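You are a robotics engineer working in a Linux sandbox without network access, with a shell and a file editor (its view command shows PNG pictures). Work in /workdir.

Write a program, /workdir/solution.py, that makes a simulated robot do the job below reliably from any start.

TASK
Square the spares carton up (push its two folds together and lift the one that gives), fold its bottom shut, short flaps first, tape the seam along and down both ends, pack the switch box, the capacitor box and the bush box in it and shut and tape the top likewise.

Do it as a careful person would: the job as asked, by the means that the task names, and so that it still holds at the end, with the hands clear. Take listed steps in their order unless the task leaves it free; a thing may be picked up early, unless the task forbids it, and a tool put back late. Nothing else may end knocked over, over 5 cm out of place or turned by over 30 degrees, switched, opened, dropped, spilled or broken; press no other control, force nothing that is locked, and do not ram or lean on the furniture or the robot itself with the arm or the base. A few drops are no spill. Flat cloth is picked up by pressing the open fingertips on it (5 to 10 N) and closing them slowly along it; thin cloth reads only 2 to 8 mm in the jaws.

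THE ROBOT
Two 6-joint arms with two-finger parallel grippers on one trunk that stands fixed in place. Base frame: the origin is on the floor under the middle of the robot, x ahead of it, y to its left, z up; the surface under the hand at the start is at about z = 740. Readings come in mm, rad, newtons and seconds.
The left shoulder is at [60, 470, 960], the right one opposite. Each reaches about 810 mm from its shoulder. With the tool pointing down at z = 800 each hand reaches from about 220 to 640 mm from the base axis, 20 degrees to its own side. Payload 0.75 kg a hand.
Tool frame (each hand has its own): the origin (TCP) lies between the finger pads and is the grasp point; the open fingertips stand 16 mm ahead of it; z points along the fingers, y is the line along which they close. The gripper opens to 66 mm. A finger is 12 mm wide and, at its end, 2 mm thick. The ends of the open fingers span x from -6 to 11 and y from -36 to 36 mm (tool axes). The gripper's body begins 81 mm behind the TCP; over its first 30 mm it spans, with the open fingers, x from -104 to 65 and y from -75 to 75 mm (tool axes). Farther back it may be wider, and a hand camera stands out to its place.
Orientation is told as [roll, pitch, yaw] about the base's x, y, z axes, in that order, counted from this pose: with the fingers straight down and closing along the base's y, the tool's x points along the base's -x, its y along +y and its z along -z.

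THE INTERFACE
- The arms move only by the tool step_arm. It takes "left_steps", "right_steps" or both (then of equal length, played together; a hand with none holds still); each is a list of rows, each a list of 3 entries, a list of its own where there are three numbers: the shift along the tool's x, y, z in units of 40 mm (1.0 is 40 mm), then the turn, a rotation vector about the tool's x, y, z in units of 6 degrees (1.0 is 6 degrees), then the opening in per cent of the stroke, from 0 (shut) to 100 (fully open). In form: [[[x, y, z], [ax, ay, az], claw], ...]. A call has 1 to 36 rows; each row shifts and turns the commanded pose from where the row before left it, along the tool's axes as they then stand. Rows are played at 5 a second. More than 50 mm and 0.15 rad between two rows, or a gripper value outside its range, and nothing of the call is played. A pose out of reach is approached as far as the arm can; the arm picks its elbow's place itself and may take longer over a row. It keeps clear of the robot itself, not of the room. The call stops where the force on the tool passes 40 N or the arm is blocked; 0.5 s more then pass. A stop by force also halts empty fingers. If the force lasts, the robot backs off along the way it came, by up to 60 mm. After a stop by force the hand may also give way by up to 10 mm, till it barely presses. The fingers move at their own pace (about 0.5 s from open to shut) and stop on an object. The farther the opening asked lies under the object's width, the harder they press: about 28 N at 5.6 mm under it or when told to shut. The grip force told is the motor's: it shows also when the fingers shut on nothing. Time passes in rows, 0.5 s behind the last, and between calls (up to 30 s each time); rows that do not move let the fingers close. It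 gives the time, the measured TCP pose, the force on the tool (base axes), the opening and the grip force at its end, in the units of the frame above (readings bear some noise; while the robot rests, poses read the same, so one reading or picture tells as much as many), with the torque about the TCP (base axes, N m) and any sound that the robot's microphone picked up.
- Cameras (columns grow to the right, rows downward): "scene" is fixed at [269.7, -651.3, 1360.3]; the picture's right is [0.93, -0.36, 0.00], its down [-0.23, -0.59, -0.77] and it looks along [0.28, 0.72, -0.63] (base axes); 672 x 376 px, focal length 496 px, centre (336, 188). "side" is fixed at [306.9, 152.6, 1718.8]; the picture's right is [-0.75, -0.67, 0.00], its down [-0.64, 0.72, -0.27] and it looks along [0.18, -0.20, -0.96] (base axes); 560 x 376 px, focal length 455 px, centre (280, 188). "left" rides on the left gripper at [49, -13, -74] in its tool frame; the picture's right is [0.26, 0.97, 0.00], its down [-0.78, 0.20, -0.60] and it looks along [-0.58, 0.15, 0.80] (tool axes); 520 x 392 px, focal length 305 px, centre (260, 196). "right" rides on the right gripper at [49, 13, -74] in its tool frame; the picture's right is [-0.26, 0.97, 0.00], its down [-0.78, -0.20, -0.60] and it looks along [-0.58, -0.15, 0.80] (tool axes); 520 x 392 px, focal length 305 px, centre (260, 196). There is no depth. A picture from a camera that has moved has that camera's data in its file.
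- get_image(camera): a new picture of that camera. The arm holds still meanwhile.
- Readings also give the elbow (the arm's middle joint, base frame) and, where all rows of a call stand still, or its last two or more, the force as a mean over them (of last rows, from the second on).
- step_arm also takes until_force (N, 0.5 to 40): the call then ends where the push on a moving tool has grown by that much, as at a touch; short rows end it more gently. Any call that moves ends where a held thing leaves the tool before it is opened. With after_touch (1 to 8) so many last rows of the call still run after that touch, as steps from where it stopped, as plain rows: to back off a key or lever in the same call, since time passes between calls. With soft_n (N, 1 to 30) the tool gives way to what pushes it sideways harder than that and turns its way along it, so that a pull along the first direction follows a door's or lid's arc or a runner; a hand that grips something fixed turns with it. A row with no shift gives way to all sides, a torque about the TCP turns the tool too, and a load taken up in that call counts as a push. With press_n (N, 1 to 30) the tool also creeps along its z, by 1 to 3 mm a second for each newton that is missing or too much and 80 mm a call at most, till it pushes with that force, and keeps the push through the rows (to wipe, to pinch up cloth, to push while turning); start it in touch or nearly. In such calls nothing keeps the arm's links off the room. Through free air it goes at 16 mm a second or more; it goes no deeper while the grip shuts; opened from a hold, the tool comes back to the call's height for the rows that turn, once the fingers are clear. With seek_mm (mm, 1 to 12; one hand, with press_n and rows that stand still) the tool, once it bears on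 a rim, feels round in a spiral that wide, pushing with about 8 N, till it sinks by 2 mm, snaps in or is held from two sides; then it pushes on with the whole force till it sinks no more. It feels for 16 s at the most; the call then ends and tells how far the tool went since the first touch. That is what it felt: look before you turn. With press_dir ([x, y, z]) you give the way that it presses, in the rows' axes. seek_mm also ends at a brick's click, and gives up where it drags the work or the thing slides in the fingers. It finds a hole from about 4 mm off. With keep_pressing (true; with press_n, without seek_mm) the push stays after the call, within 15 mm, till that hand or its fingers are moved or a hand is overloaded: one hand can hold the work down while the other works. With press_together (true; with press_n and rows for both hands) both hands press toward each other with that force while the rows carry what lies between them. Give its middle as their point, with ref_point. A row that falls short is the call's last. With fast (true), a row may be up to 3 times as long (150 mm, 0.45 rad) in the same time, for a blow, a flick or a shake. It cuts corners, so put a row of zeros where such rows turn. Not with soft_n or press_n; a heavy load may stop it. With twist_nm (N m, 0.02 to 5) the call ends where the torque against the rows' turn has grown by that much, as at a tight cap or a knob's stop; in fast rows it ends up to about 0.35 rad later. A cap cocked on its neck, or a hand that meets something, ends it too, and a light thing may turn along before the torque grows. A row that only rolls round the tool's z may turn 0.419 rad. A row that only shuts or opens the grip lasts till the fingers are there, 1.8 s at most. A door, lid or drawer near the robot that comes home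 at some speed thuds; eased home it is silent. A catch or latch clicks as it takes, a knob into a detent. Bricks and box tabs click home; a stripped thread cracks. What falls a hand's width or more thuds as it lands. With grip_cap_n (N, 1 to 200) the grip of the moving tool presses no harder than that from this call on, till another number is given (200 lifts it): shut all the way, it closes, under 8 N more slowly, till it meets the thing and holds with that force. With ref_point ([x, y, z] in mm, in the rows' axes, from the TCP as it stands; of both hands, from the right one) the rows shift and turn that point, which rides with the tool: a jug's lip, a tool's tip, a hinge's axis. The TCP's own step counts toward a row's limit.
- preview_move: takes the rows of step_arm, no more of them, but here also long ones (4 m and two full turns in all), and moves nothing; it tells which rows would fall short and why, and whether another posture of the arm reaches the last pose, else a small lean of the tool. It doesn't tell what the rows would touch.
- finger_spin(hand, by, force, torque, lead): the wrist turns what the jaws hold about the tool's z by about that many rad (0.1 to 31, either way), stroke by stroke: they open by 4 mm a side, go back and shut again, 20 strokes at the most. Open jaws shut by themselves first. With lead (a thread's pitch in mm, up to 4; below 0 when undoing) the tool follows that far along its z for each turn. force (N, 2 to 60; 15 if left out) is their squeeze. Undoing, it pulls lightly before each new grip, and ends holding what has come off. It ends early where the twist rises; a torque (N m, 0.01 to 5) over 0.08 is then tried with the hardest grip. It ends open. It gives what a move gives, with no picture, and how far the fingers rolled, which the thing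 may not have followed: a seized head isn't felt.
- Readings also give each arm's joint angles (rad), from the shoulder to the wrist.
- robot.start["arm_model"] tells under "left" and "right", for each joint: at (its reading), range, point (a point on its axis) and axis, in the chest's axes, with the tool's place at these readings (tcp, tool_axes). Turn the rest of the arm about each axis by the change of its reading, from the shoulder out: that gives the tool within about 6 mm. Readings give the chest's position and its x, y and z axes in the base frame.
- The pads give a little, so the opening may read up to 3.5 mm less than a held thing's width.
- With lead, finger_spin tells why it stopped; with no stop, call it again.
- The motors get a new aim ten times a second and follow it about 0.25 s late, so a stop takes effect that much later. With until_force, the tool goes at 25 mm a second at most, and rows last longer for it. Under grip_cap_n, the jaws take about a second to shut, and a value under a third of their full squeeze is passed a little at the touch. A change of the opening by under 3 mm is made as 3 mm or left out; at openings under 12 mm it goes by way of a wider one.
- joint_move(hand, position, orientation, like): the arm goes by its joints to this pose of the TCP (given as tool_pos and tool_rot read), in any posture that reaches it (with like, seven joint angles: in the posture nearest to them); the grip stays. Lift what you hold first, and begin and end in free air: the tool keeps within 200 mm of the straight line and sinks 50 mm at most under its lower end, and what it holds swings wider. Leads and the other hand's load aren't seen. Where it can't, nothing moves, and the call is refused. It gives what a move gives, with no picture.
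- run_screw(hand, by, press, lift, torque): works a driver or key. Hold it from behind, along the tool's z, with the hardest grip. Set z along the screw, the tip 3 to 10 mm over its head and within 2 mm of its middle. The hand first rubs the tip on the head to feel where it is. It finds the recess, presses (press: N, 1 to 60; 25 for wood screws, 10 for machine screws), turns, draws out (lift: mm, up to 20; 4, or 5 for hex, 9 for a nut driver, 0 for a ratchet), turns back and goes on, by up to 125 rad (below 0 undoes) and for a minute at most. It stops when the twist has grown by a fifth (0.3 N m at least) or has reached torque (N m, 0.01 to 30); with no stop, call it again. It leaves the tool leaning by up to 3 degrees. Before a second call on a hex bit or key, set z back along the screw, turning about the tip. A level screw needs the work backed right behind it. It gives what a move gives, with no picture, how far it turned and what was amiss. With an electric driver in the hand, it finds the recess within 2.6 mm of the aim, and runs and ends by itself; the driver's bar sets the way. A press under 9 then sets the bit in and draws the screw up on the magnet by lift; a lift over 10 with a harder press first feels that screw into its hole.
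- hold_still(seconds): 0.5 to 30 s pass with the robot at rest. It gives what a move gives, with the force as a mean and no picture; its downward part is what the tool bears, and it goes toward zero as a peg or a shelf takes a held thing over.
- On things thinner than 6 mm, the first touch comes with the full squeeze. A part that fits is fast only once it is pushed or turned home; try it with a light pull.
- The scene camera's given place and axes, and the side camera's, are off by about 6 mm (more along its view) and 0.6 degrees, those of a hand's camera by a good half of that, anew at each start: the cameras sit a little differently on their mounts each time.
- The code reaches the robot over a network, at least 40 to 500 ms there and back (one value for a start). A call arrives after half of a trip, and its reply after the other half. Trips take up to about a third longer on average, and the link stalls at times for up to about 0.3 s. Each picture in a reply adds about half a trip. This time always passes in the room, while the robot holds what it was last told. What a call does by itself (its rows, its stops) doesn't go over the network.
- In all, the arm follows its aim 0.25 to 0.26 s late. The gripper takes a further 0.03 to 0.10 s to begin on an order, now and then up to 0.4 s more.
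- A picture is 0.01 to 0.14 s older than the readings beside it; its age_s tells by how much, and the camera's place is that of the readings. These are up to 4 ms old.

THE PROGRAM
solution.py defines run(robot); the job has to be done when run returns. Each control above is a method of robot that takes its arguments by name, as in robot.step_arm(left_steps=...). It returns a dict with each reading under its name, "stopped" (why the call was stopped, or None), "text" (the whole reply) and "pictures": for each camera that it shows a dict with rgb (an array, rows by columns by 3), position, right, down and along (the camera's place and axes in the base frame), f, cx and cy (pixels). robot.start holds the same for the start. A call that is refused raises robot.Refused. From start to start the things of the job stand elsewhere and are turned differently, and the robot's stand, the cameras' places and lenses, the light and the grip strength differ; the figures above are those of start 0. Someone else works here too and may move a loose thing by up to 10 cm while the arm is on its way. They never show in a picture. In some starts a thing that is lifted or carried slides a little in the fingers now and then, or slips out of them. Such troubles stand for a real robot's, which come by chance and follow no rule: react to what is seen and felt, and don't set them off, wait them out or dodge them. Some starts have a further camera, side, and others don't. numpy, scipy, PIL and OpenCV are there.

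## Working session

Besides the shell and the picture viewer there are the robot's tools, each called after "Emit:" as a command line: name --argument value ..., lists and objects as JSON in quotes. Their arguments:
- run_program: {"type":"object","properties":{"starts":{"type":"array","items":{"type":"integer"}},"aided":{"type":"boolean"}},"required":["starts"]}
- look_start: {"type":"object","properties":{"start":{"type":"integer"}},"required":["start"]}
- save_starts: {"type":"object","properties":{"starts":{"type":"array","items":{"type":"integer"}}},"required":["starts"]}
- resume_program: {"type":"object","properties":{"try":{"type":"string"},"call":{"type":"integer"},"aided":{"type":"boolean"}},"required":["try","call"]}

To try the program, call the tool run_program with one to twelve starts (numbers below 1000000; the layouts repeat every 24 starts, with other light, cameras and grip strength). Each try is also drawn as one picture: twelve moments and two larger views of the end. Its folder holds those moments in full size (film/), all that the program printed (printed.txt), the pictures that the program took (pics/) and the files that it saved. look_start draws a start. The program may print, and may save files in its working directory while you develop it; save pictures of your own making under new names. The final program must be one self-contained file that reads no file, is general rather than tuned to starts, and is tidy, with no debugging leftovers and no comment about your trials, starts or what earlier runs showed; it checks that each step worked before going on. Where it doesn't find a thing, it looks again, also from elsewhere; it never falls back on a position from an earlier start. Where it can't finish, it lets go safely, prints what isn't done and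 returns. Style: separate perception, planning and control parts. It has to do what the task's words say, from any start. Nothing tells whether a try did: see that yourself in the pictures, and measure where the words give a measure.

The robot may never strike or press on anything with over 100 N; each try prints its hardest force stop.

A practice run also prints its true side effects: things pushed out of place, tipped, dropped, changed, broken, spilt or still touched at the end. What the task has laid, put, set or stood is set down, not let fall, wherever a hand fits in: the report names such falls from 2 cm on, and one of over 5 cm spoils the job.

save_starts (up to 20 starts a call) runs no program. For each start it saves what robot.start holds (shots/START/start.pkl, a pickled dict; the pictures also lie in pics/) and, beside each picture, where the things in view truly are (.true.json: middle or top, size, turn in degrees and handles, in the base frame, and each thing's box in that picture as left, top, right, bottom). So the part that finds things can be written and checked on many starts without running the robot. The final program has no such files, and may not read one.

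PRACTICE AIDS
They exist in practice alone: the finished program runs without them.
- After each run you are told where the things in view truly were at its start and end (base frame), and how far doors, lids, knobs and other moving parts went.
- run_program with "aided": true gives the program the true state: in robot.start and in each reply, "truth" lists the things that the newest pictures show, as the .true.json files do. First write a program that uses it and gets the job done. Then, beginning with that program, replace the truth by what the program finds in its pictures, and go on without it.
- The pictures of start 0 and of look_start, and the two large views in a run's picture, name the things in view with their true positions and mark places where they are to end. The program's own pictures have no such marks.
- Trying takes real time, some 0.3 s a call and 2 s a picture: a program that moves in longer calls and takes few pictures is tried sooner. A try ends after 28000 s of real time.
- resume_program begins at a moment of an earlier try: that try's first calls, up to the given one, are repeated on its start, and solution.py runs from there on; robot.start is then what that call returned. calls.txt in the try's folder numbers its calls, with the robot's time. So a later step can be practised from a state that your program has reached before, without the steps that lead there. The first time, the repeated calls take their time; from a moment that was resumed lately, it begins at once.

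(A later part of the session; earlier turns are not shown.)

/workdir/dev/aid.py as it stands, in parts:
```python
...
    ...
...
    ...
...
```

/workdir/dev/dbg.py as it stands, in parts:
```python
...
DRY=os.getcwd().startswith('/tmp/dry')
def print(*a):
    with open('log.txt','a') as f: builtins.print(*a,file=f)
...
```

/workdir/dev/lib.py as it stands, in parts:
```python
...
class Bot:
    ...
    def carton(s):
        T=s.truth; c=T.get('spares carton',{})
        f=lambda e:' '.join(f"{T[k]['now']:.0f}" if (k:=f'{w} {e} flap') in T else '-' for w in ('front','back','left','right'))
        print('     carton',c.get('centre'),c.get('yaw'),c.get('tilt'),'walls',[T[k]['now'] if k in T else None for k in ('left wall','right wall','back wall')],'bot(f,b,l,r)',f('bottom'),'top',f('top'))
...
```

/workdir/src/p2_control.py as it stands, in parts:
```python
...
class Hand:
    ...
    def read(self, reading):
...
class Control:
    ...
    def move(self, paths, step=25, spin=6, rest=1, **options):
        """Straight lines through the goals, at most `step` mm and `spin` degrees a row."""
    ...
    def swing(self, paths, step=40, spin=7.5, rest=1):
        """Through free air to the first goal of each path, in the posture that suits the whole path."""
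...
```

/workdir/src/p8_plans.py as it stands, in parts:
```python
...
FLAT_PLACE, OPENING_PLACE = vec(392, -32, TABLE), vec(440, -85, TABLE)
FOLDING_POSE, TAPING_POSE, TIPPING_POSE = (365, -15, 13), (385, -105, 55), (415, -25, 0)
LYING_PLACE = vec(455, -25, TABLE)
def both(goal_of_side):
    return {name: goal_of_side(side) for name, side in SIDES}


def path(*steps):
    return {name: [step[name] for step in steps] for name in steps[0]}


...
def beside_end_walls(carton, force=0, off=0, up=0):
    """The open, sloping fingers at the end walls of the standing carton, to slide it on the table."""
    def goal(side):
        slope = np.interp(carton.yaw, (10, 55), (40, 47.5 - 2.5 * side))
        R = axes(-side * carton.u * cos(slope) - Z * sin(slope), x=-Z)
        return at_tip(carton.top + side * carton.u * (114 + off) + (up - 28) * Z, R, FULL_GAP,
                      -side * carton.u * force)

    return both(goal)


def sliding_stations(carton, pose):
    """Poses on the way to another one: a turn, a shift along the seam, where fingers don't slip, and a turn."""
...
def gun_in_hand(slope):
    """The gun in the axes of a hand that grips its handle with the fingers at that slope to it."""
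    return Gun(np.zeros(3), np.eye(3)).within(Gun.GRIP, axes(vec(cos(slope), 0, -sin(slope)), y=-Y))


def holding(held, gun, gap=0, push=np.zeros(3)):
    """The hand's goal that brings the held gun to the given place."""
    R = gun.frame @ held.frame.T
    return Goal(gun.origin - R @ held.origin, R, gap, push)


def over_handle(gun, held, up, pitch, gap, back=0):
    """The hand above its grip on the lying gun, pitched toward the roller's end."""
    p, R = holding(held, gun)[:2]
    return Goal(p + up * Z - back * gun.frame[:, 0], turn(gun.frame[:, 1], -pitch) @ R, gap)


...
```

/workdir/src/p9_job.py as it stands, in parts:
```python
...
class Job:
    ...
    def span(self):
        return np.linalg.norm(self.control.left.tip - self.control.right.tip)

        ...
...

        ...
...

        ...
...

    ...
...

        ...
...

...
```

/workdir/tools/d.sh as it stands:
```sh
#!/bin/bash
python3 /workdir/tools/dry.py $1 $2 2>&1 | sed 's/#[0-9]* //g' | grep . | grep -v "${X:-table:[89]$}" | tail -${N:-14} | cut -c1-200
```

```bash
            return by_short_flaps(centre, carton.yaw + (goal.yaw - carton.yaw) * share, 90 * share, 0, force=0.6)

        def lying(gap, back=0, up=0):
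            return by_short_flaps(carton.centre + up * Z, carton.yaw, 0, gap, back)

        def standing(gap, up=0):
            return by_short_flaps(goal.centre + up * Z, goal.yaw, 90, gap)

        carton = self.carton
        goal, height = Carton(*FOLDING_POSE, False, carton.closed), Carton.standing_height(carton.closed)
        arc = [tipped(share) for share in np.linspace(0, 1, 7)]
        self.swing(path(lying(50, 65, 90), lying(50, 65), lying(50), *arc, standing(0)))
        self.move(lying(50, 65))
        self.confirm_carton()
        self.move(lying(50), 15)
        self.move(lying(0), rest=3)
        self.move(path(*arc), 20, 5)
        self.move(standing(0, -2), 7)
        self.move(standing(40), rest=2)
        self.move(standing(40, 85))

    def lay_down(self):
        """Takes the standing carton between the fingertips and lays it over with its upper end away."""
        def tipped(share):
            centre = carton.centre + (end - carton.centre) * share
            centre[2] = TABLE + 22 + max(123 * cos(90 * share) + 78 * sin(90 * share), 125 - 38 * share)
            return by_end_walls(centre, carton.yaw * (1 - share), 90 * share, 11)

        def standing(force, off=0, up=0):
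            return by_end_walls(carton.centre + up * Z, carton.yaw, 0, force, off)

        def lying(force, off=0, up=0, back=0):
            return by_end_walls(end + up * Z - back * X, 0, 90, force, off)

        carton, end = self.carton, LYING_PLACE + 78.5 * Z
        arc = [tipped(share) for share in np.linspace(0, 1, 7)]
        self.swing(path(standing(0, 40, 25), standing(0), *arc, lying(0), lying(0, 40, 70)))
        self.confirm_carton()
        self.move(standing(0, 15))
        self.move(path(standing(1), standing(11)), 6, rest=2)
        self.move(arc[0], 10)
        self.move(path(*arc[1:], lying(11, 0, 10)), 15)
        self.move(lying(11, 0, -2), 5)
        self.move(path(lying(0, 15), lying(0, 40, 70), lying(0, 30, 150, 40)), 12)

    def slide(self, pose):
        stations = sliding_stations(self.carton, pose)
        carrying = [beside_end_walls(station, 6) for station in stations]
        self.swing(path(beside_end_walls(self.carton, 0, 22, 60), beside_end_walls(self.carton), *carrying))
        self.confirm_carton()
        self.move(beside_end_walls(self.carton, 0, 18))
        self.move(path(beside_end_walls(self.carton, 1), beside_end_walls(self.carton, 6)), 6)
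        self.move(path(*carrying), 12)
        self.move(path(beside_end_walls(stations[-1], 0, 16), beside_end_walls(stations[-1], 0, 20, 45)), 12)

    # Flaps

    def spread(self, long):
        goals = spreading(self.carton, long)
        self.swing(path(*goals))
        self.confirm_carton()
        self.move(goals[1])
        self.move(path(*goals[2:]), 10)
        self.control.wait(3)
        self.control.lift(100)

    def fold_shorts(self):
        goals = folding_shorts(self.carton)
        self.swing(path(*goals))
        self.confirm_carton()
        self.move(goals[1])
        self.move(path(*goals[2:]), 10)
        self.control.wait(8)
        self.move(path(*[{name: Goal(goal.p, goal.R) for name, goal in goals[i].items()} for i in (-3, -5, -6)]), 15)
        self.control.lift(70)

    def fold_longs(self):
        """The long flaps catch on the short ones at first, and work past them under a steady push."""
        def lag(goal):
            left, right = self.control.left.p - goal["left"].p, self.control.right.p - goal["right"].p
            return (left - right) @ self.carton.v

        goals = folding_longs(self.carton)
        self.swing(path(*goals))
        self.confirm_carton()
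        self.move(goals[1])
        self.move(path(*goals[2:6]), 10)
        for goal in goals[6:9]:
            self.move(goal, 5)
            for _ in range(5):
                if lag(goal) > 18:
                    self.control.wait(3)
        if lag(goals[8]) > 30:
            raise Mishap("the long flaps are caught on the short ones")
        self.move(path(*goals[9:]), 8)
        self.control.wait(8)
        self.control.lift(90)

    # Tape

    def take_gun(self):
        """Grips the handle lightly and raises it until it rests against the hand, then grips hard."""
        def hand(*how):
            return {"right": over_handle(self.gun, gun_in_hand(56), *how)}

        self.swing(path(hand(45, 10, 50), hand(0, 0, 50), hand(45, 14, 0, 25), hand(95, 28, 0, 35)))
        self.confirm_gun()
        self.move(hand(0, 0, 50), 10)
        self.move(hand(0, 0, 0), rest=5, grip_cap_n=10)
        self.hold(gun_in_hand(50))
        self.move(path(hand(25, 6, 0, 8), hand(45, 14, 0, 25)), 8, rest=2)
        self.move(hand(45, 14, 0, 25), rest=2, grip_cap_n=200)
        self.hold(gun_in_hand(42))
        self.move(hand(95, 28, 0, 35), 14)

    def hold(self, held):
        self.held, self.control.right.load = held, held.load() if held else Load()

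    def return_gun(self):
        def hand(up, pitch, gap):
            return {"right": over_handle(self.gun, self.held, up, pitch, gap)}

        self.swing(path(hand(95, 14, 0), hand(0, 0, 0)), 25, 5)
        self.move(hand(25, 3, 0), 20)
        self.move(hand(-1, 0, 0), 6)
        away = hand(50, 10, 50)
        self.move(hand(0, 0, 50), rest=2)
        self.hold(None)
        self.move(away)

    def lay_tape(self):
        """One strip: up the right end wall, along the seam, down the left end wall, and cut off."""
        def roll(*stations, step=6):
            self.move({"right": [rolling(self.carton, self.held, *station) for station in stations]}, step)
            self.rolled()

        def left(place, *stations, step=20):
            self.move({"left": [place(self.carton, *station) for station in stations]}, step)

        self.swing({"left": [on_long_flaps(self.carton, 70, 85), on_long_flaps(self.carton, 70, 0)]})
        self.confirm_carton()
        left(on_long_flaps, (70, 42), (70, 15, 8), (70, 2, 14), step=8)
        self.carton = self.carton.but(flaps=(90,) * 4)
        self.swing({"right": [rolling(self.carton, self.held, *station) for station in (
            (-180, 20, 0), (-125, -48, 0), (-125, 14, 0), (20, 14, 0), (125, 12, 20), (125, -14, 55),
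            (125, -54, 55), (132, -54, 30))]}, 25, 5)
        roll((-160, -48, 0), step=18)
        self.confirm_grip()
        roll((-128, -48, 0), (-125, -48, 0, 6))
        roll((-125, 6, 0, 6, 2))
        roll((-124, 17, 0, 4, 2), (-105, 17, 0, 2, 0), (-103, 13.5, 0, 2, -6))
        roll((-70, 13.5, 0, 3, -7), (-30, 13.5, 3, 3, -7), (0, 13.5, 5, 3, -7), step=9)
        left(on_long_flaps, (70, 5), (110, 60), (170, 80), step=15)
        self.swing({"left": [beside_seam(self.carton, 150, 55), beside_seam(self.carton, 52, 1)]})
        roll((78, 13.5, 12, 3, -7), step=10)
        left(beside_seam, (100, 45), (52, 20), (52, 1, 9))
        roll((105, 13.5, 18, 3, -6), (122, 11, 20, 3, -5), (135, 7, 20, 2, -3))
        roll((135, -6, 22, 1, -2), (125, -8, 24, -5, -2))
        roll((125, -12, 55, -5, -2))
        roll((125, -54, 55, -5, -2))
        roll((127, -54, 30, -5, -1))
        roll((152, -48, 30), (162, 50, 20), step=15)
        left(beside_seam, (52, 30), (150, 70))
        roll((0, 110, 0), step=25)

    # Packing

    def pack(self, kind):
        def placing(*how):
            return {"left": in_carton(self.carton, kind, *how)}

        def picking(height, gap):
            return {"left": above_box(self.boxes[kind], height, gap)}

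        self.swing(path(picking(130, FULL_GAP), picking(0, FULL_GAP), picking(170, FULL_GAP), placing(175), placing(0)))
        self.move(picking(45, FULL_GAP))
        self.confirm_box(kind)
        self.move(path(picking(30, FULL_GAP), picking(0, FULL_GAP)), 10)
        self.move(picking(0, kind.size[1] - 8), rest=3)
        self.move(path(picking(170, None), placing(175), placing(30)))
        self.move(placing(0), 8)
        self.move(placing(0, kind.size[1] + 7), rest=2)
        self.move(placing(170))
        del self.boxes[kind]
E
cat > dev/aid.py <<'E'
"""the job with the truth in place of perception"""
from dbg import *
import dbg
def true_carton(b,guess):
    b.pic('side'); 
    if len([k for k in b.fresh if 'flap' in k or 'wall' in k])<9: F=set(b.fresh); b.pic('scene'); b.fresh|=F
    T=b.truth; c,C=box(b); lying=abs(C[2,2])<0.7; closed=guess.closed if guess else False
    w=[180-T[k]['now'] if k=='back wall' else T[k]['now'] for k in ('left wall','right wall','back wall') if k in b.fresh]
    shear=w[0] if w else 90
    end='top' if (C[2,2]>0 if not lying else C[0,2]<0) else 'bottom'
    yaw=wrap(T['spares carton']['yaw']+90-20,180)+20 if 'spares carton' in b.fresh else np.degrees(np.arctan2(-C[0,0],C[1,0]))
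    if lying:
        if end=='top' and C[2,1]<0: pass
        if abs(shear-90)>6: c=vec(*T['spares carton']['centre'])
        return Carton(c[0],c[1],yaw,True,end=='top',shear)
    u=vec(-sin(yaw),cos(yaw),0); v=np.cross(u,Z); fl=[]
    for d in (u,-u,v,-v):
        i=np.argmax([C[:,0]@d,-C[:,0]@d,C[:,1]@d,-C[:,1]@d]); fl.append(T[f"{('left','right','back','front')[i]} {end} flap"]['now'])
    return Carton(c[0],c[1],yaw,False,end=='top',shear if C[:,1]@v*(C[:,0]@u)>0 else 180-shear,fl)
def true_box(b,kind):
    t=b.truth[kind.name]; return Box(kind,vec(*t['centre'])+kind.size[2]/2*Z,t['yaw'])
def lying_gun(b):
    t=b.truth['red tape gun']; G=turn(Z,t['yaw']); o=np.array(t['centre'])+G@vec(141,-50.5,0); o[2]=769; return Gun(o,G)
def said(c): return f"[{c.x:.0f} {c.y:.0f}] yaw {c.yaw:.1f} {'lying' if c.lying else 'up'} sh {c.shear:.1f} {I(c.flaps)}"
STATE=('flat','carton','gun','held','boxes')
class Aided(Job):
    def __init__(s,robot,run=None,n=0):
        b,s.eyes=begin(robot,run,n); s.control=s.b=b; b.job=s; b.obstacles=s.obstacles; s.move,s.swing=b.move,b.swing
        s.flat=s.carton=s.gun=s.held=None; s.boxes={}
        if 'job' in b.keep: s.__dict__.update(b.keep['job']); s.hold(s.held)
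        else:
            for c in ('scene','left','right','side'): b.pic(c)
            s.gun=lying_gun(b); s.boxes={k:true_box(b,k) for k in BOXES}; s.flat=true_flat(b)
    def views(s,label,hands=('left','right')):
        if DRY: return
        V=[]; F=set()
        for c in (*s.eyes.fixed,*hands): V.append(s.eyes.view(c)); F|=s.b.fresh
        s.b.fresh=F; dump(s.b,label,V)
    def look(s,label,expect):
        s.carton=expect; s.swing({n:s.eyes.viewpoint(h,expect.centre) for n,h in s.b.hands.items()}); s.views(label)
        if not DRY: s.carton=true_carton(s.b,expect)
        print('SEE',label,said(s.carton)); s.b.save()
    def confirm_flat(s):
        s.views('cflat')
        if not DRY: s.b.pic('side'); s.flat=true_flat(s.b)
    def confirm_carton(s): s.views('c'+sys._getframe(1).f_code.co_name)
    def confirm_gun(s):
        s.views('cgun',('right',))
        if not DRY and 'red tape gun' in s.b.fresh: s.gun=lying_gun(s.b)
    def confirm_box(s,kind):
        s.views('cbox',('left',))
        if not DRY: s.boxes[kind]=true_box(s.b,kind)
    def real_gun(s):
        h=s.b.right; x=true_gun(s.b,h.R@s.held.frame); return x and Gun(*x)
    def confirm_grip(s):
        s.views('grip')
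        if not DRY and (g:=s.real_gun()): old=s.held; s.hold(g.within(s.b.right.p,s.b.right.R)); print('   GRIP',I(s.held.origin-gun_in_hand(42).origin),I(np.degrees(rotvec(gun_in_hand(42).frame.T@s.held.frame))))
    def rolled(s):
        if DRY: return
        s.b.pic('side')
        if 'red tape gun' not in s.b.fresh: s.b.pic('right')
        c=s.carton; h=s.b.right; m=s.held.moved(h.p,h.R); A=np.array([c.u,c.v,Z]); g=s.real_gun()
        print('     roller',I(A@(m.origin-c.top)),'lean',round(np.degrees(np.arctan2(-m.frame[:,0]@c.u,-m.frame[2,0]))),*(['true',I(A@(g.origin-c.top)),I(np.degrees(rotvec(m.frame.T@g.frame)))] if g else []))
    def steps(s):
        def drag(): s.drag_flat(); s.flat=FlatCarton(*FLAT_PLACE[:2],0); s.confirm_flat(); print('FLAT',s.flat.middle,s.flat.yaw)
        def opening(): s.open_flat(); s.look('opened',Carton(*OPENING_PLACE[:2],0,True,False,42))
        def crease(): s.crease_walls(); s.look('lying',s.carton.but(shear=91))
        def stand(): s.stand_up(); s.look('standing',Carton(*FOLDING_POSE,False,s.carton.closed))
        def shorts(): s.fold_shorts(); s.look('shorts',s.carton.but(flaps=(82,82,*s.carton.flaps[2:])))
        def longs(): s.fold_longs(); s.look('longs',s.carton.but(flaps=(87,87,50,50)))
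        def slider(pose):
            def slide(): s.slide(pose); s.look('slid',s.carton.but(x=pose[0],y=pose[1],yaw=pose[2]))
            return slide
        def take(): s.take_gun(); s.confirm_grip()
        def tape(): s.lay_tape()
        def back(): s.return_gun(); s.look('taped',s.carton)
        def lay(): s.lay_down(); s.look('laid',Carton(*LYING_PLACE[:2],0,True,True))
        def spread(): s.spread(True); s.carton=s.carton.but(flaps=(0,0,-54,-54)); s.spread(False); s.look('spread',s.carton.but(flaps=(-54,)*4))
        def pack():
            for k in BOXES: s.pack(k); s.views('packed',('left',)); print('BOX',k.name,*([I(np.array([s.carton.u,s.carton.v,Z])@(s.b.truth[k.name]['centre']-s.carton.place))] if not DRY else []))
            s.look('full',s.carton)
        shut=[shorts,longs,slider(TAPING_POSE),take,tape,back]
        return [drag,opening,crease,stand,*shut,slider(TIPPING_POSE),lay,stand,spread,pack,*shut]
    def go(s,first=0,last=99):
        for i,f in enumerate(s.steps()):
            if first<=i<=last: print('STEP',i,f.__name__,'from call',s.b.n); f()
E
python3 - <<'E'
s=open('/workdir/dev/dbg.py').read()
s=s.replace("import glob,os,pickle,builtins,time","import glob,os,pickle,builtins,time,sys")
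s=s.replace("""        os.makedirs('st',exist_ok=True)
""","""        os.makedirs('st',exist_ok=True)
        if hasattr(s,'job'): s.keep['job']={k:getattr(s.job,k) for k in ('flat','carton','gun','held','boxes')}
""")
s=s.replace("""s.wanted={h:g[0] for h,g in as_paths(paths).items()}; s.right.load=[]
        if s.keep.get('held'): s.right.load=[(*(s.keep['TG'].T@(vec(*c)-s.keep['tg'])),r) for c,r in (((-105,60,0),60),((-20,10,0),38),((-60,15,0),35),((-280,33,0),24),((-235,33,0),24))]
        return super().swing(paths,**k)""","""s.wanted={h:g[0] for h,g in as_paths(paths).items()}; s.swinging=True
        try: super().swing(paths,*a,**k)
        finally: s.swinging=False""")
s=s.replace("hand.arm.offsets=d['hands'][h].get('offsets',np.zeros(6))","hand.arm.offsets=d['hands'][h].get('offsets',np.zeros(6)); hand.load=hand.load or Load()")
s=s.replace("(0,-73.5,0)}","(0,-76.5,0)}").replace("73.5","76.5").replace("108.5","111.5")
s=s.replace("r=super().play(plan,rest,**k); s.save(); s.show(plan); return r","try: super().play(plan,rest,**k)\n        finally: s.save(); s.show(plan)")
s=s.replace("b.keep['fixed']={k:dict(position=v['position']) for k,v in robot.start['pictures'].items()}","b.keep['fixed']={k:dict(position=v['position']) for k,v in robot.start['pictures'].items()}")
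open('/workdir/dev/dbg.py','w').write(s)
s=open('/workdir/tools/dry.py').read()
a=s.index("    W={}; K=b.keep"); z=s.index("    worst={}")
s=s[:a]+"""    W={}; J=b.job if hasattr(b,'job') else None
    if J and J.held: W['held']=J.held
    elif J and J.gun: W['gun']=(J.gun.origin,J.gun.frame)
    fn=[f.function for f in __import__('inspect').stack()]
    if J and J.carton and (getattr(b,'swinging',0) or 'lay_tape' in fn or 'pack' in fn or 'take_gun' in fn or 'return_gun' in fn):
        W['carton']=[('%s%d'%P.name,B.centre,B.axes,-B.half,B.half) for P,B in zip(J.carton.panels(),J.carton.blocks())]
    if J: W['boxes']=[x.block() for x in J.boxes.values()]
"""+s[z:]
s=s.replace("if re.search('UNREACH|JUMP|^Q',l)","if re.search('UNREACH|JUMP|^Q|^STEP',l)")
s=s.replace("q=q+arm.give(q);","q=q+arm.give(q,[(dbg.CURRENT.hands[h].load.weight*Z,dbg.CURRENT.hands[h].load.centre)]);").replace("def play(b,plan,rest,**k):\n","def play(b,plan,rest,**k):\n    dbg.CURRENT=b\n")
open('/workdir/tools/dry.py','w').write(s)
s=open('/workdir/dev/clear.py').read()
s=s.replace("tg,TG=world['held']; p,R=state['right'][:2]; G=R@TG.T; S['r.gun']=p-G@tg+GUN@G.T","S['r.gun']=world['held'].moved(*state['right'][:2]).at(GUN)")
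s=s.replace("out[k+'|tray']=boxdist(P,(330,200,700),(600,370,780))","out[k+'|tray']=boxdist(P,(330,182,700),(600,370,752))\n        for B in world.get('boxes',[]):\n            if 'finger' not in k: out[k+'|box']=min(out.get(k+'|box',99),boxdist((P-B.centre)@B.axes,5-B.half,B.half-5))")
open('/workdir/dev/clear.py','w').write(s)
E
cat > solution.py <<'E'
import sys; sys.path.insert(0,'/workdir/dev')
from aid import *
def run(robot):
    Aided(robot,'061_start6',28).go()
E
N=90 tools/d.sh 061_start6 28
```

```text
Traceback (most recent call last):
  File "/workdir/tools/dry.py", line 53, in <module>
    import solution; f=Fake(); solution.run(f)
                               ~~~~~~~~~~~~^^^
  File "/workdir/solution.py", line 4, in run
    Aided(robot,'061_start6',28).go()
    ~~~~~~~~~~~~~~~~~~~~~~~~~~~~~~~^^
  File "/workdir/dev/aid.py", line 86, in go
    if first<=i<=last: print('STEP',i,f.__name__,'from call',s.b.n); f()
                                                                     ~^^
  File "/workdir/dev/aid.py", line 66, in opening
    def opening(): s.open_flat(); s.look('opened',Carton(*OPENING_PLACE[:2],0,True,False,42))
                   ~~~~~~~~~~~^^
  File "/workdir/src/p9_job.py", line 52, in open_flat
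    self.check_span()
    ~~~~~~~~~~~~~~~^^
  File "/workdir/src/p9_job.py", line 77, in check_span
    raise Mishap("the fingers lost the folds")
dbg.Mishap: the fingers lost the folds
```

```bash
cd /workdir; python3 - <<'E'
s=open('dev/aid.py').read()
s=s.replace("    def confirm_flat(s):","    def span(s):\n        d=(372 if np.linalg.norm(s.b.right.push)<21 else 350) if DRY else Job.span(s); print('span',round(d)); return d\n    def confirm_flat(s):")
open('dev/aid.py','w').write(s)
E
N=90 tools/d.sh 061_start6 28
```

```text
STEP 0 drag from call 32
STEP 1 opening from call 38
STEP 2 crease from call 50
Q 52 l.rail|table:8 l.rail|tray:10
STEP 3 stand from call 59
   UNREACH 67 right [419 -117 1038] [0 0 0] 0.8 room 0.01 [0.7 0.8 0.4 0.1 2.1 0.6]
STEP 4 shorts from call 68
STEP 5 longs from call 75
Q 82 l.cam|r.cam:19
STEP 6 slide from call 85
STEP 7 take from call 91
Q 95 r.gun|table:-6
STEP 8 tape from call 97
Q 99 l.finger|flap3:-1 l.finger|flap2:-1
STEP 9 back from call 118
Q 122 r.d405|table:-7 r.gun|table:-1
Q 123 r.d405|table:-6 r.gun|table:-0
Q 124 r.d405|table:7
STEP 10 slide from call 125
   UNREACH 126 right [505 -189 956] [-25 -9 -40] 13.1 room 0.03 [ 0.4  1.1  0.5  0.7  2.1 -1.9]
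STEP 11 lay from call 131
STEP 12 stand from call 139
STEP 13 spread from call 148
STEP 14 pack from call 159
Q 165 l.cam|flap3:8 l.d405|flap2:9
Q 166 l.cam|flap3:8 l.d405|flap2:9
Q 173 l.cam|flap3:2 l.d405|flap2:5 l.cam|wall3:7
Q 174 l.cam|flap3:2 l.d405|flap2:5 l.cam|wall3:7
Q 181 l.d405|flap2:-1 l.cam|flap3:2 l.cam|wall3:6
Q 182 l.d405|flap2:-1 l.cam|flap3:2 l.cam|wall3:6
STEP 15 shorts from call 184
STEP 16 longs from call 191
Q 198 l.cam|r.cam:18
STEP 17 slide from call 201
   JUMP left [ 1.1  0.5  1.9 -0.1 -0.2  0.1] [ 1.1  0.5  2.   0.4 -0.3 -0.3]
   JUMP left [ 1.1  0.5  2.   0.4 -0.3 -0.3] [ 1.2  0.5  1.9  1.  -0.3 -0.7]
Q 206 l.cam|platform:7
STEP 18 take from call 207
Q 211 r.gun|table:-6
STEP 19 tape from call 213
Q 215 l.finger|flap2:-1 l.finger|flap3:-1
STEP 20 back from call 233
Q 236 r.d405|table:-7 r.gun|table:-1
Q 237 r.d405|table:-6 r.gun|table:-0
Q 238 r.d405|table:7
took 658
```

```bash
cd /workdir; for s in $(seq 0 23); do ls shots/$s/pics | grep -c 'side.png'; done | tr '\n' ' '; python3 - <<'E'
s=open('src/p9_job.py').read()
s=s.replace('''            return {"right": over_handle(self.gun, self.held, up, pitch, gap)}

        self.swing(path(hand(95, 14, 0), hand(0, 0, 0)), 25, 5)
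        self.move(hand(25, 3, 0), 20)
        self.move(hand(-1, 0, 0), 6)
        away = hand(50, 10, 50)
        self.move(hand(0, 0, 50), rest=2)
        self.hold(None)
        self.move(away)
''','''            return {"right": over_handle(self.gun, up, pitch, gap)}

        self.swing(path(hand(95, 26, 0), hand(0, 0, 0)), 25, 5)
        self.move(hand(35, 12, 0), 20)
        self.move(path(hand(17, 6, 0), hand(0, 0, 0)), 7)
        self.hold(None)
        self.move(hand(0, 0, 50), rest=2)
        self.move(hand(50, 10, 50))
''').replace("over_handle(self.gun, gun_in_hand(56), *how)","over_handle(self.gun, *how)").replace("standing(40, 85)","standing(40, 68)")
s=s.replace("beside_end_walls(self.carton, 0, 22, 60)","beside_end_walls(self.carton, 0, 24, 45)").replace("self.move(path(*carrying), 12)","self.move(path(*carrying), 12, 4)").replace("beside_end_walls(stations[-1], 0, 20, 45)","beside_end_walls(stations[-1], 0, 18, 40)")
open('src/p9_job.py','w').write(s)
s=open('src/p8_plans.py').read()
s=s.replace("def over_handle(gun, held, up","def over_handle(gun, up").replace("p, R = holding(held, gun)[:2]","p, R = holding(gun_in_hand(56), gun)[:2]").replace("(385, -105, 55)","(392, -105, 55)")
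s=s.replace("(up - 28) * Z, R, FULL_GAP,\n                      -side * carton.u * force)","(up - depth) * Z, R, FULL_GAP,\n                      -side * carton.u * force)").replace("""    return both(goal)


def sliding""","""    depth = 28 if carton.closed else 55
    return both(goal)


def sliding""")
open('src/p8_plans.py','w').write(s)
E
X='table:[89]$\|STEP\|flap[23]' N=90 tools/d.sh 061_start6 28
```

```text
1 1 1 1 1 1 1 1 1 1 1 1 1 1 1 1 1 1 1 1 1 1 1 1 Q 52 l.rail|table:8 l.rail|tray:10
Q 82 l.cam|r.cam:19
Q 95 r.gun|table:-6
Q 122 r.gun|table:-20
   UNREACH 126 right [513 -190 914] [-18 -6 -27] 7.9 room 0.05 [ 0.4  1.1  0.5  0.6  2.  -2. ]
Q 198 l.cam|r.cam:18
Q 211 r.gun|table:-6
Q 236 r.gun|table:-20
took 658
```

```bash
cd /workdir; sed -i 's/beside_end_walls(self.carton, 0, 24, 45)/beside_end_walls(self.carton, 0, 20, 15)/; s/        self.move(beside_end_walls(self.carton, 0, 18))/        self.move(beside_end_walls(self.carton, 0, 14))/; s/beside_end_walls(stations\[-1\], 0, 18, 40)/beside_end_walls(stations[-1], 0, 20, 15)/' src/p9_job.py; sed -i 's/(392, -105, 55)/(386, -108, 55)/' src/p8_plans.py; X='table:[89]$\|STEP\|flap[23]\|gun.table' N=90 tools/d.sh 061_start6 28; cat > solution.py <<'E'
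import sys; sys.path.insert(0,'/workdir/dev')
from aid import *
def run(robot):
    Aided(robot).go()
E
X='table:[89]$\|STEP\|flap[23]\|gun.table' N=90 tools/d.sh 22 0
```

```text
Q 52 l.rail|table:8 l.rail|tray:10
Q 82 l.cam|r.cam:19
Q 199 l.cam|r.cam:18
Q 207 l.cam|platform:8
Q 213 r.gun|wall1:2
took 660
Q 50 l.rail|table:8 l.rail|tray:10
Q 80 l.cam|r.cam:19
Q 195 l.cam|r.cam:18
Q 203 l.cam|platform:8
took 677
```

Emit:
run_program --starts '[0,6,9,14]' --aided true

```text
start 0: the program crashed; ended at 249 s after 159 calls; force stops 0; side effects: spares carton right is still touched; spares carton left is still touched; picture: runs/065_start0/film.png
truly, at the start (base frame, mm): spares carton middle [401.0, -5.0, 742.0], turned -101.0 degrees; switch box middle [582.0, 282.0, 762.0], turned -78.0 degrees; spares carton inside top [359.0, 3.0, 818.0], turned -101.0 degrees; capacitor box middle [415.0, 256.0, 761.0], turned -85.0 degrees; bush box middle [498.0, 269.0, 759.0], turned -81.0 degrees; spares carton back wall middle [371.0, -152.0, 751.0], turned to 178.0 degrees (shut 90.0, open 0.0); spares carton back bottom flap middle [286.0, -135.0, 751.0], turned to 0.0 degrees (shut 90.0, open 0.0); spares carton right wall middle [364.0, -187.0, 744.0], turned to 2.0 degrees (shut 90.0, open 0.0); spares carton right bottom flap middle [283.0, -170.0, 744.0], turned to -0.0 degrees (shut 90.0, open 0.0); spares carton front bottom flap middle [316.0, 12.0, 742.0], turned to 0.0 degrees (shut 90.0, open 0.0); spares carton left wall middle [408.0, 29.0, 748.0], turned to 2.0 degrees (shut 90.0, open 0.0); spares carton left bottom flap middle [327.0, 46.0, 748.0], turned to 0.0 degrees (shut 90.0, open 0.0); spares carton back top flap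 middle [456.0, -169.0, 751.0], turned to 0.0 degrees (shut 90.0, open 0.0); spares carton right top flap middle [445.0, -203.0, 744.0], turned to -0.0 degrees (shut 90.0, open 0.0); spares tray middle [498.0, 269.0, 746.0], turned -81.0 degrees; spares carton front top flap middle [485.0, -22.0, 742.0], turned to 0.0 degrees (shut 90.0, open 0.0)
truly, at the end (base frame, mm): spares carton middle [322.0, -122.0, 864.0], turned -65.0 degrees; switch box middle [582.0, 282.0, 762.0], turned -78.0 degrees; spares carton inside top [392.0, -89.0, 906.0], turned -65.0 degrees; capacitor box middle [415.0, 256.0, 761.0], turned -85.0 degrees; bush box middle [498.0, 269.0, 759.0], turned -81.0 degrees; spares carton right wall middle [439.0, -190.0, 864.0], turned to 89.9 degrees (shut 90.0, open 0.0); spares carton left wall middle [344.0, 12.0, 864.0], turned to 89.9 degrees (shut 90.0, open 0.0); spares carton left bottom flap middle [360.0, -22.0, 910.0], turned to 87.1 degrees (shut 90.0, open 0.0); spares carton right bottom flap middle [423.0, -156.0, 910.0], turned to 87.1 degrees (shut 90.0, open 0.0); spares carton right top flap middle [439.0, -190.0, 782.0], turned to 0.1 degrees (shut 90.0, open 0.0); spares carton left top flap middle [344.0, 12.0, 782.0], turned to 0.4 degrees (shut 90.0, open 0.0); spares carton back bottom flap middle [434.0, -69.0, 935.0], turned to 52.3 degrees (shut 90.0, open 0.0); spares carton front bottom flap middle [349.0, -109.0, 935.0], turned to 52.3 degrees (shut 90.0, open 0.0); spares carton back wall middle [461.0, -57.0, 864.0], turned to 90.1 degrees (shut 90.0, open 0.0); spares carton back top flap middle [461.0, -57.0, 778.0], turned to 0.8 degrees (shut 90.0, open 0.0); spares carton front top flap middle [323.0, -122.0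, 778.0], turned to 0.8 degrees (shut 90.0, open 0.0)
truly, parts that move: spares carton back wall turns from 90 (shut) to 0 (open) degrees: 178 at the start, 45 to 178 on the way, 90.1 at the end; spares carton back bottom flap turns from 90 (shut) to 0 (open) degrees: 0 at the start, -1.5 to 90.3 on the way, 52.3 at the end; spares carton right wall turns from 90 (shut) to 0 (open) degrees: 2 at the start, 2 to 135 on the way, 89.9 at the end; spares carton right bottom flap turns from 90 (shut) to 0 (open) degrees: -0 at the start, -0 to 133.8 on the way, 87.1 at the end; spares carton front bottom flap turns from 90 (shut) to 0 (open) degrees: 0 at the start, -1 to 90.3 on the way, 52.3 at the end; spares carton left wall turns from 90 (shut) to 0 (open) degrees: 2 at the start, 2 to 135 on the way, 89.9 at the end; spares carton left bottom flap turns from 90 (shut) to 0 (open) degrees: 0 at the start, -1.8 to 135 on the way, 87.1 at the end; spares carton back top flap turns from 90 (shut) to 0 (open) degrees: 0 at the start, 0 to 3.3 on the way, 0.8 at the end
Traceback (most recent call last):
  File "solution.py", line 4, in run
    Aided(robot).go()
    ~~~~~~~~~~~~~~~^^
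  File "/workdir/dev/aid.py", line 88, in go
    if first<=i<=last: print('STEP',i,f.__name__,'from call',s.b.n); f()
                                                                     ~^^
  File "/workdir/dev/aid.py", line 74, in slide
    def slide(): s.slide(pose); s.look('slid',s.carton.but(x=pose[0],y=pose[1],yaw=pose[2]))
                 ~~~~~~~^^^^^^
  File "/workdir/src/p9_job.py", line 157, in slide
    self.move(path(*carrying), 12, 4)
    ~~~~~~~~~^^^^^^^^^^^^^^^^^^^^^^^^
  File "/workdir/dev/dbg.py", line 63, in move
    s.wanted={h:g[-1] for h,g in as_paths(paths).items()}; return super().move(paths,*a,**k)
                                                                  ~~~~~~~~~~~~^^^^^^^^^^^^^^
  File "/workdir/src/p2_control.py", line 260, in move
    self.play({name: states[1:] for name, states in plan.items()}, rest, **options)
    ~~~~~~~~~^^^^^^^^^^^^^^^^^^^^^^^^^^^^^^^^^^^^^^^^^^^^^^^^^^^^^^^^^^^^^^^^^^^^^^
  File "/workdir/dev/dbg.py", line 72, in play
    try: super().play(plan,rest,**k)
         ~~~~~~~~~~~~^^^^^^^^^^^^^^^
  File "/workdir/src/p2_control.py", line 353, in play
    raise Mishap("a pose is out of the arm's reach")
dbg.Mishap: a pose is out of the arm's reach

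start 6: the program crashed; ended at 270 s after 163 calls; force stops 1, the hardest at 44 N; side effects: tape gun is still touched; picture: runs/065_start6/film.png
truly, at the start (base frame, mm): spares carton middle [471.0, 52.0, 742.0], turned -89.0 degrees; switch box middle [567.0, 272.0, 762.0], turned -79.0 degrees; spares carton inside top [429.0, 51.0, 818.0], turned -89.0 degrees; capacitor box middle [398.0, 249.0, 761.0], turned -86.0 degrees; bush box middle [483.0, 260.0, 759.0], turned -82.0 degrees; spares carton back bottom flap middle [387.0, -99.0, 751.0], turned to 0.0 degrees (shut 90.0, open 0.0); spares carton front bottom flap middle [384.0, 51.0, 742.0], turned to 0.0 degrees (shut 90.0, open 0.0); spares carton left bottom flap middle [388.0, 86.0, 748.0], turned to 0.0 degrees (shut 90.0, open 0.0); spares carton back wall middle [473.0, -98.0, 751.0], turned to 178.0 degrees (shut 90.0, open 0.0); spares carton left wall middle [470.0, 87.0, 748.0], turned to 2.0 degrees (shut 90.0, open 0.0); spares tray middle [483.0, 260.0, 746.0], turned -82.0 degrees; spares carton back top flap middle [559.0, -97.0, 751.0], turned to 0.0 degrees (shut 90.0, open 0.0); spares carton front top flap middle [557.0, 53.0, 742.0], turned to 0.0 degrees (shut 90.0, open 0.0); spares carton left top flap middle [553.0, 88.0, 748.0], turned to 0.0 degrees (shut 90.0, open 0.0); red tape gun middle [436.0, -309.0, 769.0], turned 13.0 degrees
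truly, at the end (base frame, mm): spares carton middle [311.0, -208.0, 864.0], turned -37.0 degrees; switch box middle [566.0, 272.0, 762.0], turned -80.0 degrees; spares carton inside top [357.0, -146.0, 906.0], turned -37.0 degrees; capacitor box middle [398.0, 251.0, 761.0], turned -86.0 degrees; bush box middle [482.0, 261.0, 759.0], turned -83.0 degrees; red tape gun middle [456.0, -325.0, 769.0], turned 19.0 degrees; spares carton right top flap middle [447.0, -214.0, 782.0], turned to 0.0 degrees (shut 90.0, open 0.0); spares carton right wall middle [447.0, -213.0, 864.0], turned to 89.9 degrees (shut 90.0, open 0.0); spares carton front top flap middle [312.0, -207.0, 778.0], turned to 0.8 degrees (shut 90.0, open 0.0); spares carton right bottom flap middle [416.0, -191.0, 910.0], turned to 87.1 degrees (shut 90.0, open 0.0); spares carton front bottom flap middle [329.0, -183.0, 935.0], turned to 52.3 degrees (shut 90.0, open 0.0); spares carton back top flap middle [404.0, -85.0, 778.0], turned to 0.6 degrees (shut 90.0, open 0.0); spares carton back wall middle [404.0, -85.0, 864.0], turned to 90.1 degrees (shut 90.0, open 0.0); spares carton left bottom flap middle [299.0, -102.0, 910.0], turned to 87.1 degrees (shut 90.0, open 0.0); spares carton back bottom flap middle [386.0, -109.0, 935.0], turned to 52.3 degrees (shut 90.0, open 0.0); spares carton left wall middle [268.0, -79.0, 864.0], turned to 89.9 degrees (shut 90.0, open 0.0)
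truly, parts that move: spares carton back bottom flap turns from 90 (shut) to 0 (open) degrees: 0 at the start, -1 to 90.3 on the way, 52.3 at the end; spares carton front bottom flap turns from 90 (shut) to 0 (open) degrees: 0 at the start, -0.4 to 90.3 on the way, 52.3 at the end; spares carton left bottom flap turns from 90 (shut) to 0 (open) degrees: 0 at the start, -3.1 to 134.5 on the way, 87.1 at the end; spares carton back wall turns from 90 (shut) to 0 (open) degrees: 178 at the start, 45 to 178 on the way, 90.1 at the end; spares carton left wall turns from 90 (shut) to 0 (open) degrees: 2 at the start, 2 to 135 on the way, 89.9 at the end; spares carton back top flap turns from 90 (shut) to 0 (open) degrees: 0 at the start, 0 to 2.5 on the way, 0.6 at the end; spares carton front top flap turns from 90 (shut) to 0 (open) degrees: 0 at the start, -2 to 1.1 on the way, 0.8 at the end; spares carton left top flap turns from 90 (shut) to 0 (open) degrees: 0 at the start, 0 to 0 on the way, 0 at the end
Traceback (most recent call last):
  File "solution.py", line 4, in run
    Aided(robot).go()
    ~~~~~~~~~~~~~~~^^
  File "/workdir/dev/aid.py", line 88, in go
    if first<=i<=last: print('STEP',i,f.__name__,'from call',s.b.n); f()
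                                                                     ~^^
  File "/workdir/dev/aid.py", line 76, in take
    def take(): s.take_gun(); s.confirm_grip()
                ~~~~~~~~~~^^
  File "/workdir/src/p9_job.py", line 212, in take_gun
    self.move(hand(0, 0, 50), 10)
    ~~~~~~~~~^^^^^^^^^^^^^^^^^^^^
  File "/workdir/dev/dbg.py", line 63, in move
    s.wanted={h:g[-1] for h,g in as_paths(paths).items()}; return super().move(paths,*a,**k)
                                                                  ~~~~~~~~~~~~^^^^^^^^^^^^^^
  File "/workdir/src/p2_control.py", line 260, in move
    self.play({name: states[1:] for name, states in plan.items()}, rest, **options)
    ~~~~~~~~~^^^^^^^^^^^^^^^^^^^^^^^^^^^^^^^^^^^^^^^^^^^^^^^^^^^^^^^^^^^^^^^^^^^^^^
  File "/workdir/dev/dbg.py", line 72, in play
    try: super().play(plan,rest,**k)
         ~~~~~~~~~~~~^^^^^^^^^^^^^^^
  File "/workdir/src/p2_control.py", line 344, in play
    raise Mishap(reply["stopped"])
dbg.Mishap: stopped in row 6 (right hand): the force on the tool passed its limit at 44 N (the readings are from after the stop); the commanded pose is now the measured one

start 9: the program crashed; ended at 83 s after 57 calls; force stops 0; side effects: spares carton left is still touched; picture: runs/065_start9/film.png
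truly, at the start (base frame, mm): spares carton middle [405.0, 38.0, 742.0], turned -68.0 degrees; switch box middle [543.0, 274.0, 762.0], turned -97.0 degrees; spares carton inside top [366.0, 22.0, 818.0], turned -68.0 degrees; capacitor box middle [376.0, 304.0, 761.0], turned -104.0 degrees; bush box middle [459.0, 289.0, 759.0], turned -100.0 degrees; spares carton left bottom flap middle [315.0, 39.0, 748.0], turned to 0.0 degrees (shut 90.0, open 0.0); spares carton front bottom flap middle [325.0, 5.0, 742.0], turned to 0.0 degrees (shut 90.0, open 0.0); spares tray middle [459.0, 289.0, 746.0], turned -100.0 degrees; spares carton left wall middle [392.0, 71.0, 748.0], turned to 2.0 degrees (shut 90.0, open 0.0); spares carton back bottom flap middle [382.0, -133.0, 751.0], turned to 0.0 degrees (shut 90.0, open 0.0); spares carton back wall middle [462.0, -101.0, 751.0], turned to 178.0 degrees (shut 90.0, open 0.0); spares carton right bottom flap middle [399.0, -164.0, 744.0], turned to -0.0 degrees (shut 90.0, open 0.0); spares carton left top flap middle [468.0, 102.0, 748.0], turned to 0.0 degrees (shut 90.0, open 0.0); spares carton front top flap middle [485.0, 71.0, 742.0], turned to 0.0 degrees (shut 90.0, open 0.0); spares carton right wall middle [475.0, -133.0, 744.0], turned to 2.0 degrees (shut 90.0, open 0.0); spares carton back top flap middle [542.0, -68.0, 751.0], turned to 0.0 degrees (shut 90.0, open 0.0)
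truly, at the end (base frame, mm): spares carton middle [393.0, 34.0, 742.0], turned -88.0 degrees; switch box middle [543.0, 274.0, 762.0], turned -97.0 degrees; spares carton inside top [351.0, 32.0, 818.0], turned -88.0 degrees; capacitor box middle [376.0, 304.0, 761.0], turned -104.0 degrees; bush box middle [459.0, 289.0, 759.0], turned -100.0 degrees; spares carton left bottom flap middle [309.0, 65.0, 748.0], turned to 0.3 degrees (shut 90.0, open 0.0); spares carton right top flap middle [484.0, -148.0, 744.0], turned to -0.0 degrees (shut 90.0, open 0.0); spares carton left wall middle [392.0, 69.0, 748.0], turned to 2.0 degrees (shut 90.0, open 0.0); spares carton right wall middle [401.0, -151.0, 744.0], turned to 2.0 degrees (shut 90.0, open 0.0); spares carton back wall middle [400.0, -116.0, 751.0], turned to 178.0 degrees (shut 90.0, open 0.0); spares carton back top flap middle [486.0, -112.0, 751.0], turned to 0.4 degrees (shut 90.0, open 0.0); spares carton front bottom flap middle [307.0, 30.0, 742.0], turned to 0.1 degrees (shut 90.0, open 0.0); spares carton right bottom flap middle [319.0, -155.0, 744.0], turned to 0.0 degrees (shut 90.0, open 0.0); spares carton back bottom flap middle [313.0, -120.0, 751.0], turned to 0.0 degrees (shut 90.0, open 0.0); spares carton left top flap middle [474.0, 72.0, 748.0], turned to 0.0 degrees (shut 90.0, open 0.0); spares carton front top flap middle [480.0, 37.0, 742.0], turned to 0.1 degrees (shut 90.0, open 0.0)
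truly, parts that move: spares carton left bottom flap turns from 90 (shut) to 0 (open) degrees: 0 at the start, 0 to 0.3 on the way, 0.3 at the end; spares carton front bottom flap turns from 90 (shut) to 0 (open) degrees: 0 at the start, 0 to 0.1 on the way, 0.1 at the end; spares carton left wall turns from 90 (shut) to 0 (open) degrees: 2 at the start, 2 to 2 on the way, 2 at the end; spares carton back bottom flap turns from 90 (shut) to 0 (open) degrees: 0 at the start, 0 to 0 on the way, 0 at the end; spares carton back wall turns from 90 (shut) to 0 (open) degrees: 178 at the start, 178 to 178 on the way, 178 at the end; spares carton right bottom flap turns from 90 (shut) to 0 (open) degrees: -0 at the start, -0 to -0 on the way, 0 at the end; spares carton left top flap turns from 90 (shut) to 0 (open) degrees: 0 at the start, 0 to 0 on the way, 0 at the end; spares carton front top flap turns from 90 (shut) to 0 (open) degrees: 0 at the start, 0 to 0.1 on the way, 0.1 at the end
Traceback (most recent call last):
  File "solution.py", line 4, in run
    Aided(robot).go()
    ~~~~~~~~~~~~~~~^^
  File "/workdir/dev/aid.py", line 88, in go
    if first<=i<=last: print('STEP',i,f.__name__,'from call',s.b.n); f()
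                                                                     ~^^
  File "/workdir/dev/aid.py", line 68, in opening
    def opening(): s.open_flat(); s.look('opened',Carton(*OPENING_PLACE[:2],0,True,False,42))
                   ~~~~~~~~~~~^^
  File "/workdir/src/p9_job.py", line 52, in open_flat
    self.check_span()
    ~~~~~~~~~~~~~~~^^
  File "/workdir/src/p9_job.py", line 77, in check_span
    raise Mishap("the fingers lost the folds")
dbg.Mishap: the fingers lost the folds

start 14: the program crashed; ended at 85 s after 58 calls; force stops 1, the hardest at 40 N; side effects: spares carton right is still touched; spares carton left is still touched; picture: runs/065_start14/film.png
truly, at the start (base frame, mm): spares carton middle [423.0, 14.0, 742.0], turned -104.0 degrees; switch box middle [542.0, 263.0, 762.0], turned -109.0 degrees; spares carton inside top [382.0, 24.0, 818.0], turned -104.0 degrees; capacitor box middle [385.0, 328.0, 761.0], turned -116.0 degrees; bush box middle [463.0, 295.0, 759.0], turned -113.0 degrees; spares tray middle [463.0, 295.0, 746.0], turned -113.0 degrees; spares carton back bottom flap middle [303.0, -111.0, 751.0], turned to 0.0 degrees (shut 90.0, open 0.0); spares carton front bottom flap middle [339.0, 35.0, 742.0], turned to 0.0 degrees (shut 90.0, open 0.0); spares carton left bottom flap middle [352.0, 68.0, 748.0], turned to 0.0 degrees (shut 90.0, open 0.0); spares carton back wall middle [387.0, -132.0, 751.0], turned to 178.0 degrees (shut 90.0, open 0.0); spares carton left wall middle [432.0, 48.0, 748.0], turned to 2.0 degrees (shut 90.0, open 0.0); spares carton back top flap middle [470.0, -153.0, 751.0], turned to 0.0 degrees (shut 90.0, open 0.0); spares carton left top flap middle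 [512.0, 28.0, 748.0], turned to 0.0 degrees (shut 90.0, open 0.0); spares carton front top flap middle [507.0, -7.0, 742.0], turned to 0.0 degrees (shut 90.0, open 0.0)
truly, at the end (base frame, mm): spares carton middle [400.0, 34.0, 764.0], turned -90.0 degrees; switch box middle [542.0, 263.0, 762.0], turned -109.0 degrees; spares carton inside top [359.0, 49.0, 840.0], turned -90.0 degrees; capacitor box middle [385.0, 328.0, 761.0], turned -116.0 degrees; bush box middle [463.0, 295.0, 759.0], turned -113.0 degrees; spares carton left wall middle [400.0, 69.0, 764.0], turned to 2.0 degrees (shut 90.0, open 0.0); spares carton right wall middle [399.0, -147.0, 804.0], turned to 2.0 degrees (shut 90.0, open 0.0); spares carton left top flap middle [483.0, 69.0, 763.0], turned to 0.0 degrees (shut 90.0, open 0.0); spares carton right top flap middle [481.0, -148.0, 803.0], turned to 0.1 degrees (shut 90.0, open 0.0); spares carton back wall middle [399.0, -111.0, 803.0], turned to 178.0 degrees (shut 90.0, open 0.0); spares carton right bottom flap middle [316.0, -146.0, 805.0], turned to 0.0 degrees (shut 90.0, open 0.0); spares carton left bottom flap middle [318.0, 70.0, 765.0], turned to 0.0 degrees (shut 90.0, open 0.0); spares carton front top flap middle [486.0, 33.0, 763.0], turned to 0.1 degrees (shut 90.0, open 0.0); spares carton back top flap middle [485.0, -112.0, 802.0], turned to 0.0 degrees (shut 90.0, open 0.0); spares carton back bottom flap middle [313.0, -111.0, 804.0], turned to 0.0 degrees (shut 90.0, open 0.0); spares carton front bottom flap middle [314.0, 34.0, 765.0], turned to 0.0 degrees (shut 90.0, open 0.0)
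truly, parts that move: spares carton back bottom flap turns from 90 (shut) to 0 (open) degrees: 0 at the start, 0 to 0 on the way, 0 at the end; spares carton front bottom flap turns from 90 (shut) to 0 (open) degrees: 0 at the start, 0 to 0 on the way, 0 at the end; spares carton left bottom flap turns from 90 (shut) to 0 (open) degrees: 0 at the start, 0 to 0 on the way, 0 at the end; spares carton back wall turns from 90 (shut) to 0 (open) degrees: 178 at the start, 178 to 178 on the way, 178 at the end; spares carton left wall turns from 90 (shut) to 0 (open) degrees: 2 at the start, 2 to 2 on the way, 2 at the end; spares carton back top flap turns from 90 (shut) to 0 (open) degrees: 0 at the start, 0 to 0 on the way, 0 at the end; spares carton left top flap turns from 90 (shut) to 0 (open) degrees: 0 at the start, 0 to 0 on the way, 0 at the end; spares carton front top flap turns from 90 (shut) to 0 (open) degrees: 0 at the start, 0 to 0.1 on the way, 0.1 at the end
Traceback (most recent call last):
  File "solution.py", line 4, in run
    Aided(robot).go()
    ~~~~~~~~~~~~~~~^^
  File "/workdir/dev/aid.py", line 88, in go
    if first<=i<=last: print('STEP',i,f.__name__,'from call',s.b.n); f()
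                                                                     ~^^
  File "/workdir/dev/aid.py", line 68, in opening
    def opening(): s.open_flat(); s.look('opened',Carton(*OPENING_PLACE[:2],0,True,False,42))
                   ~~~~~~~~~~~^^
  File "/workdir/src/p9_job.py", line 53, in open_flat
    self.move(path(lifted(11, (26, 2)), lifted(11, (35, 0))), 8, 3)
    ~~~~~~~~~^^^^^^^^^^^^^^^^^^^^^^^^^^^^^^^^^^^^^^^^^^^^^^^^^^^^^^
  File "/workdir/dev/dbg.py", line 63, in move
    s.wanted={h:g[-1] for h,g in as_paths(paths).items()}; return super().move(paths,*a,**k)
                                                                  ~~~~~~~~~~~~^^^^^^^^^^^^^^
  File "/workdir/src/p2_control.py", line 260, in move
    self.play({name: states[1:] for name, states in plan.items()}, rest, **options)
    ~~~~~~~~~^^^^^^^^^^^^^^^^^^^^^^^^^^^^^^^^^^^^^^^^^^^^^^^^^^^^^^^^^^^^^^^^^^^^^^
  File "/workdir/dev/dbg.py", line 72, in play
    try: super().play(plan,rest,**k)
         ~~~~~~~~~~~~^^^^^^^^^^^^^^^
  File "/workdir/src/p2_control.py", line 344, in play
    raise Mishap(reply["stopped"])
dbg.Mishap: stopped in row 5 (left hand): the force on the tool passed its limit at 40 N (the readings are from after the stop); the commanded pose is now the measured one
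```

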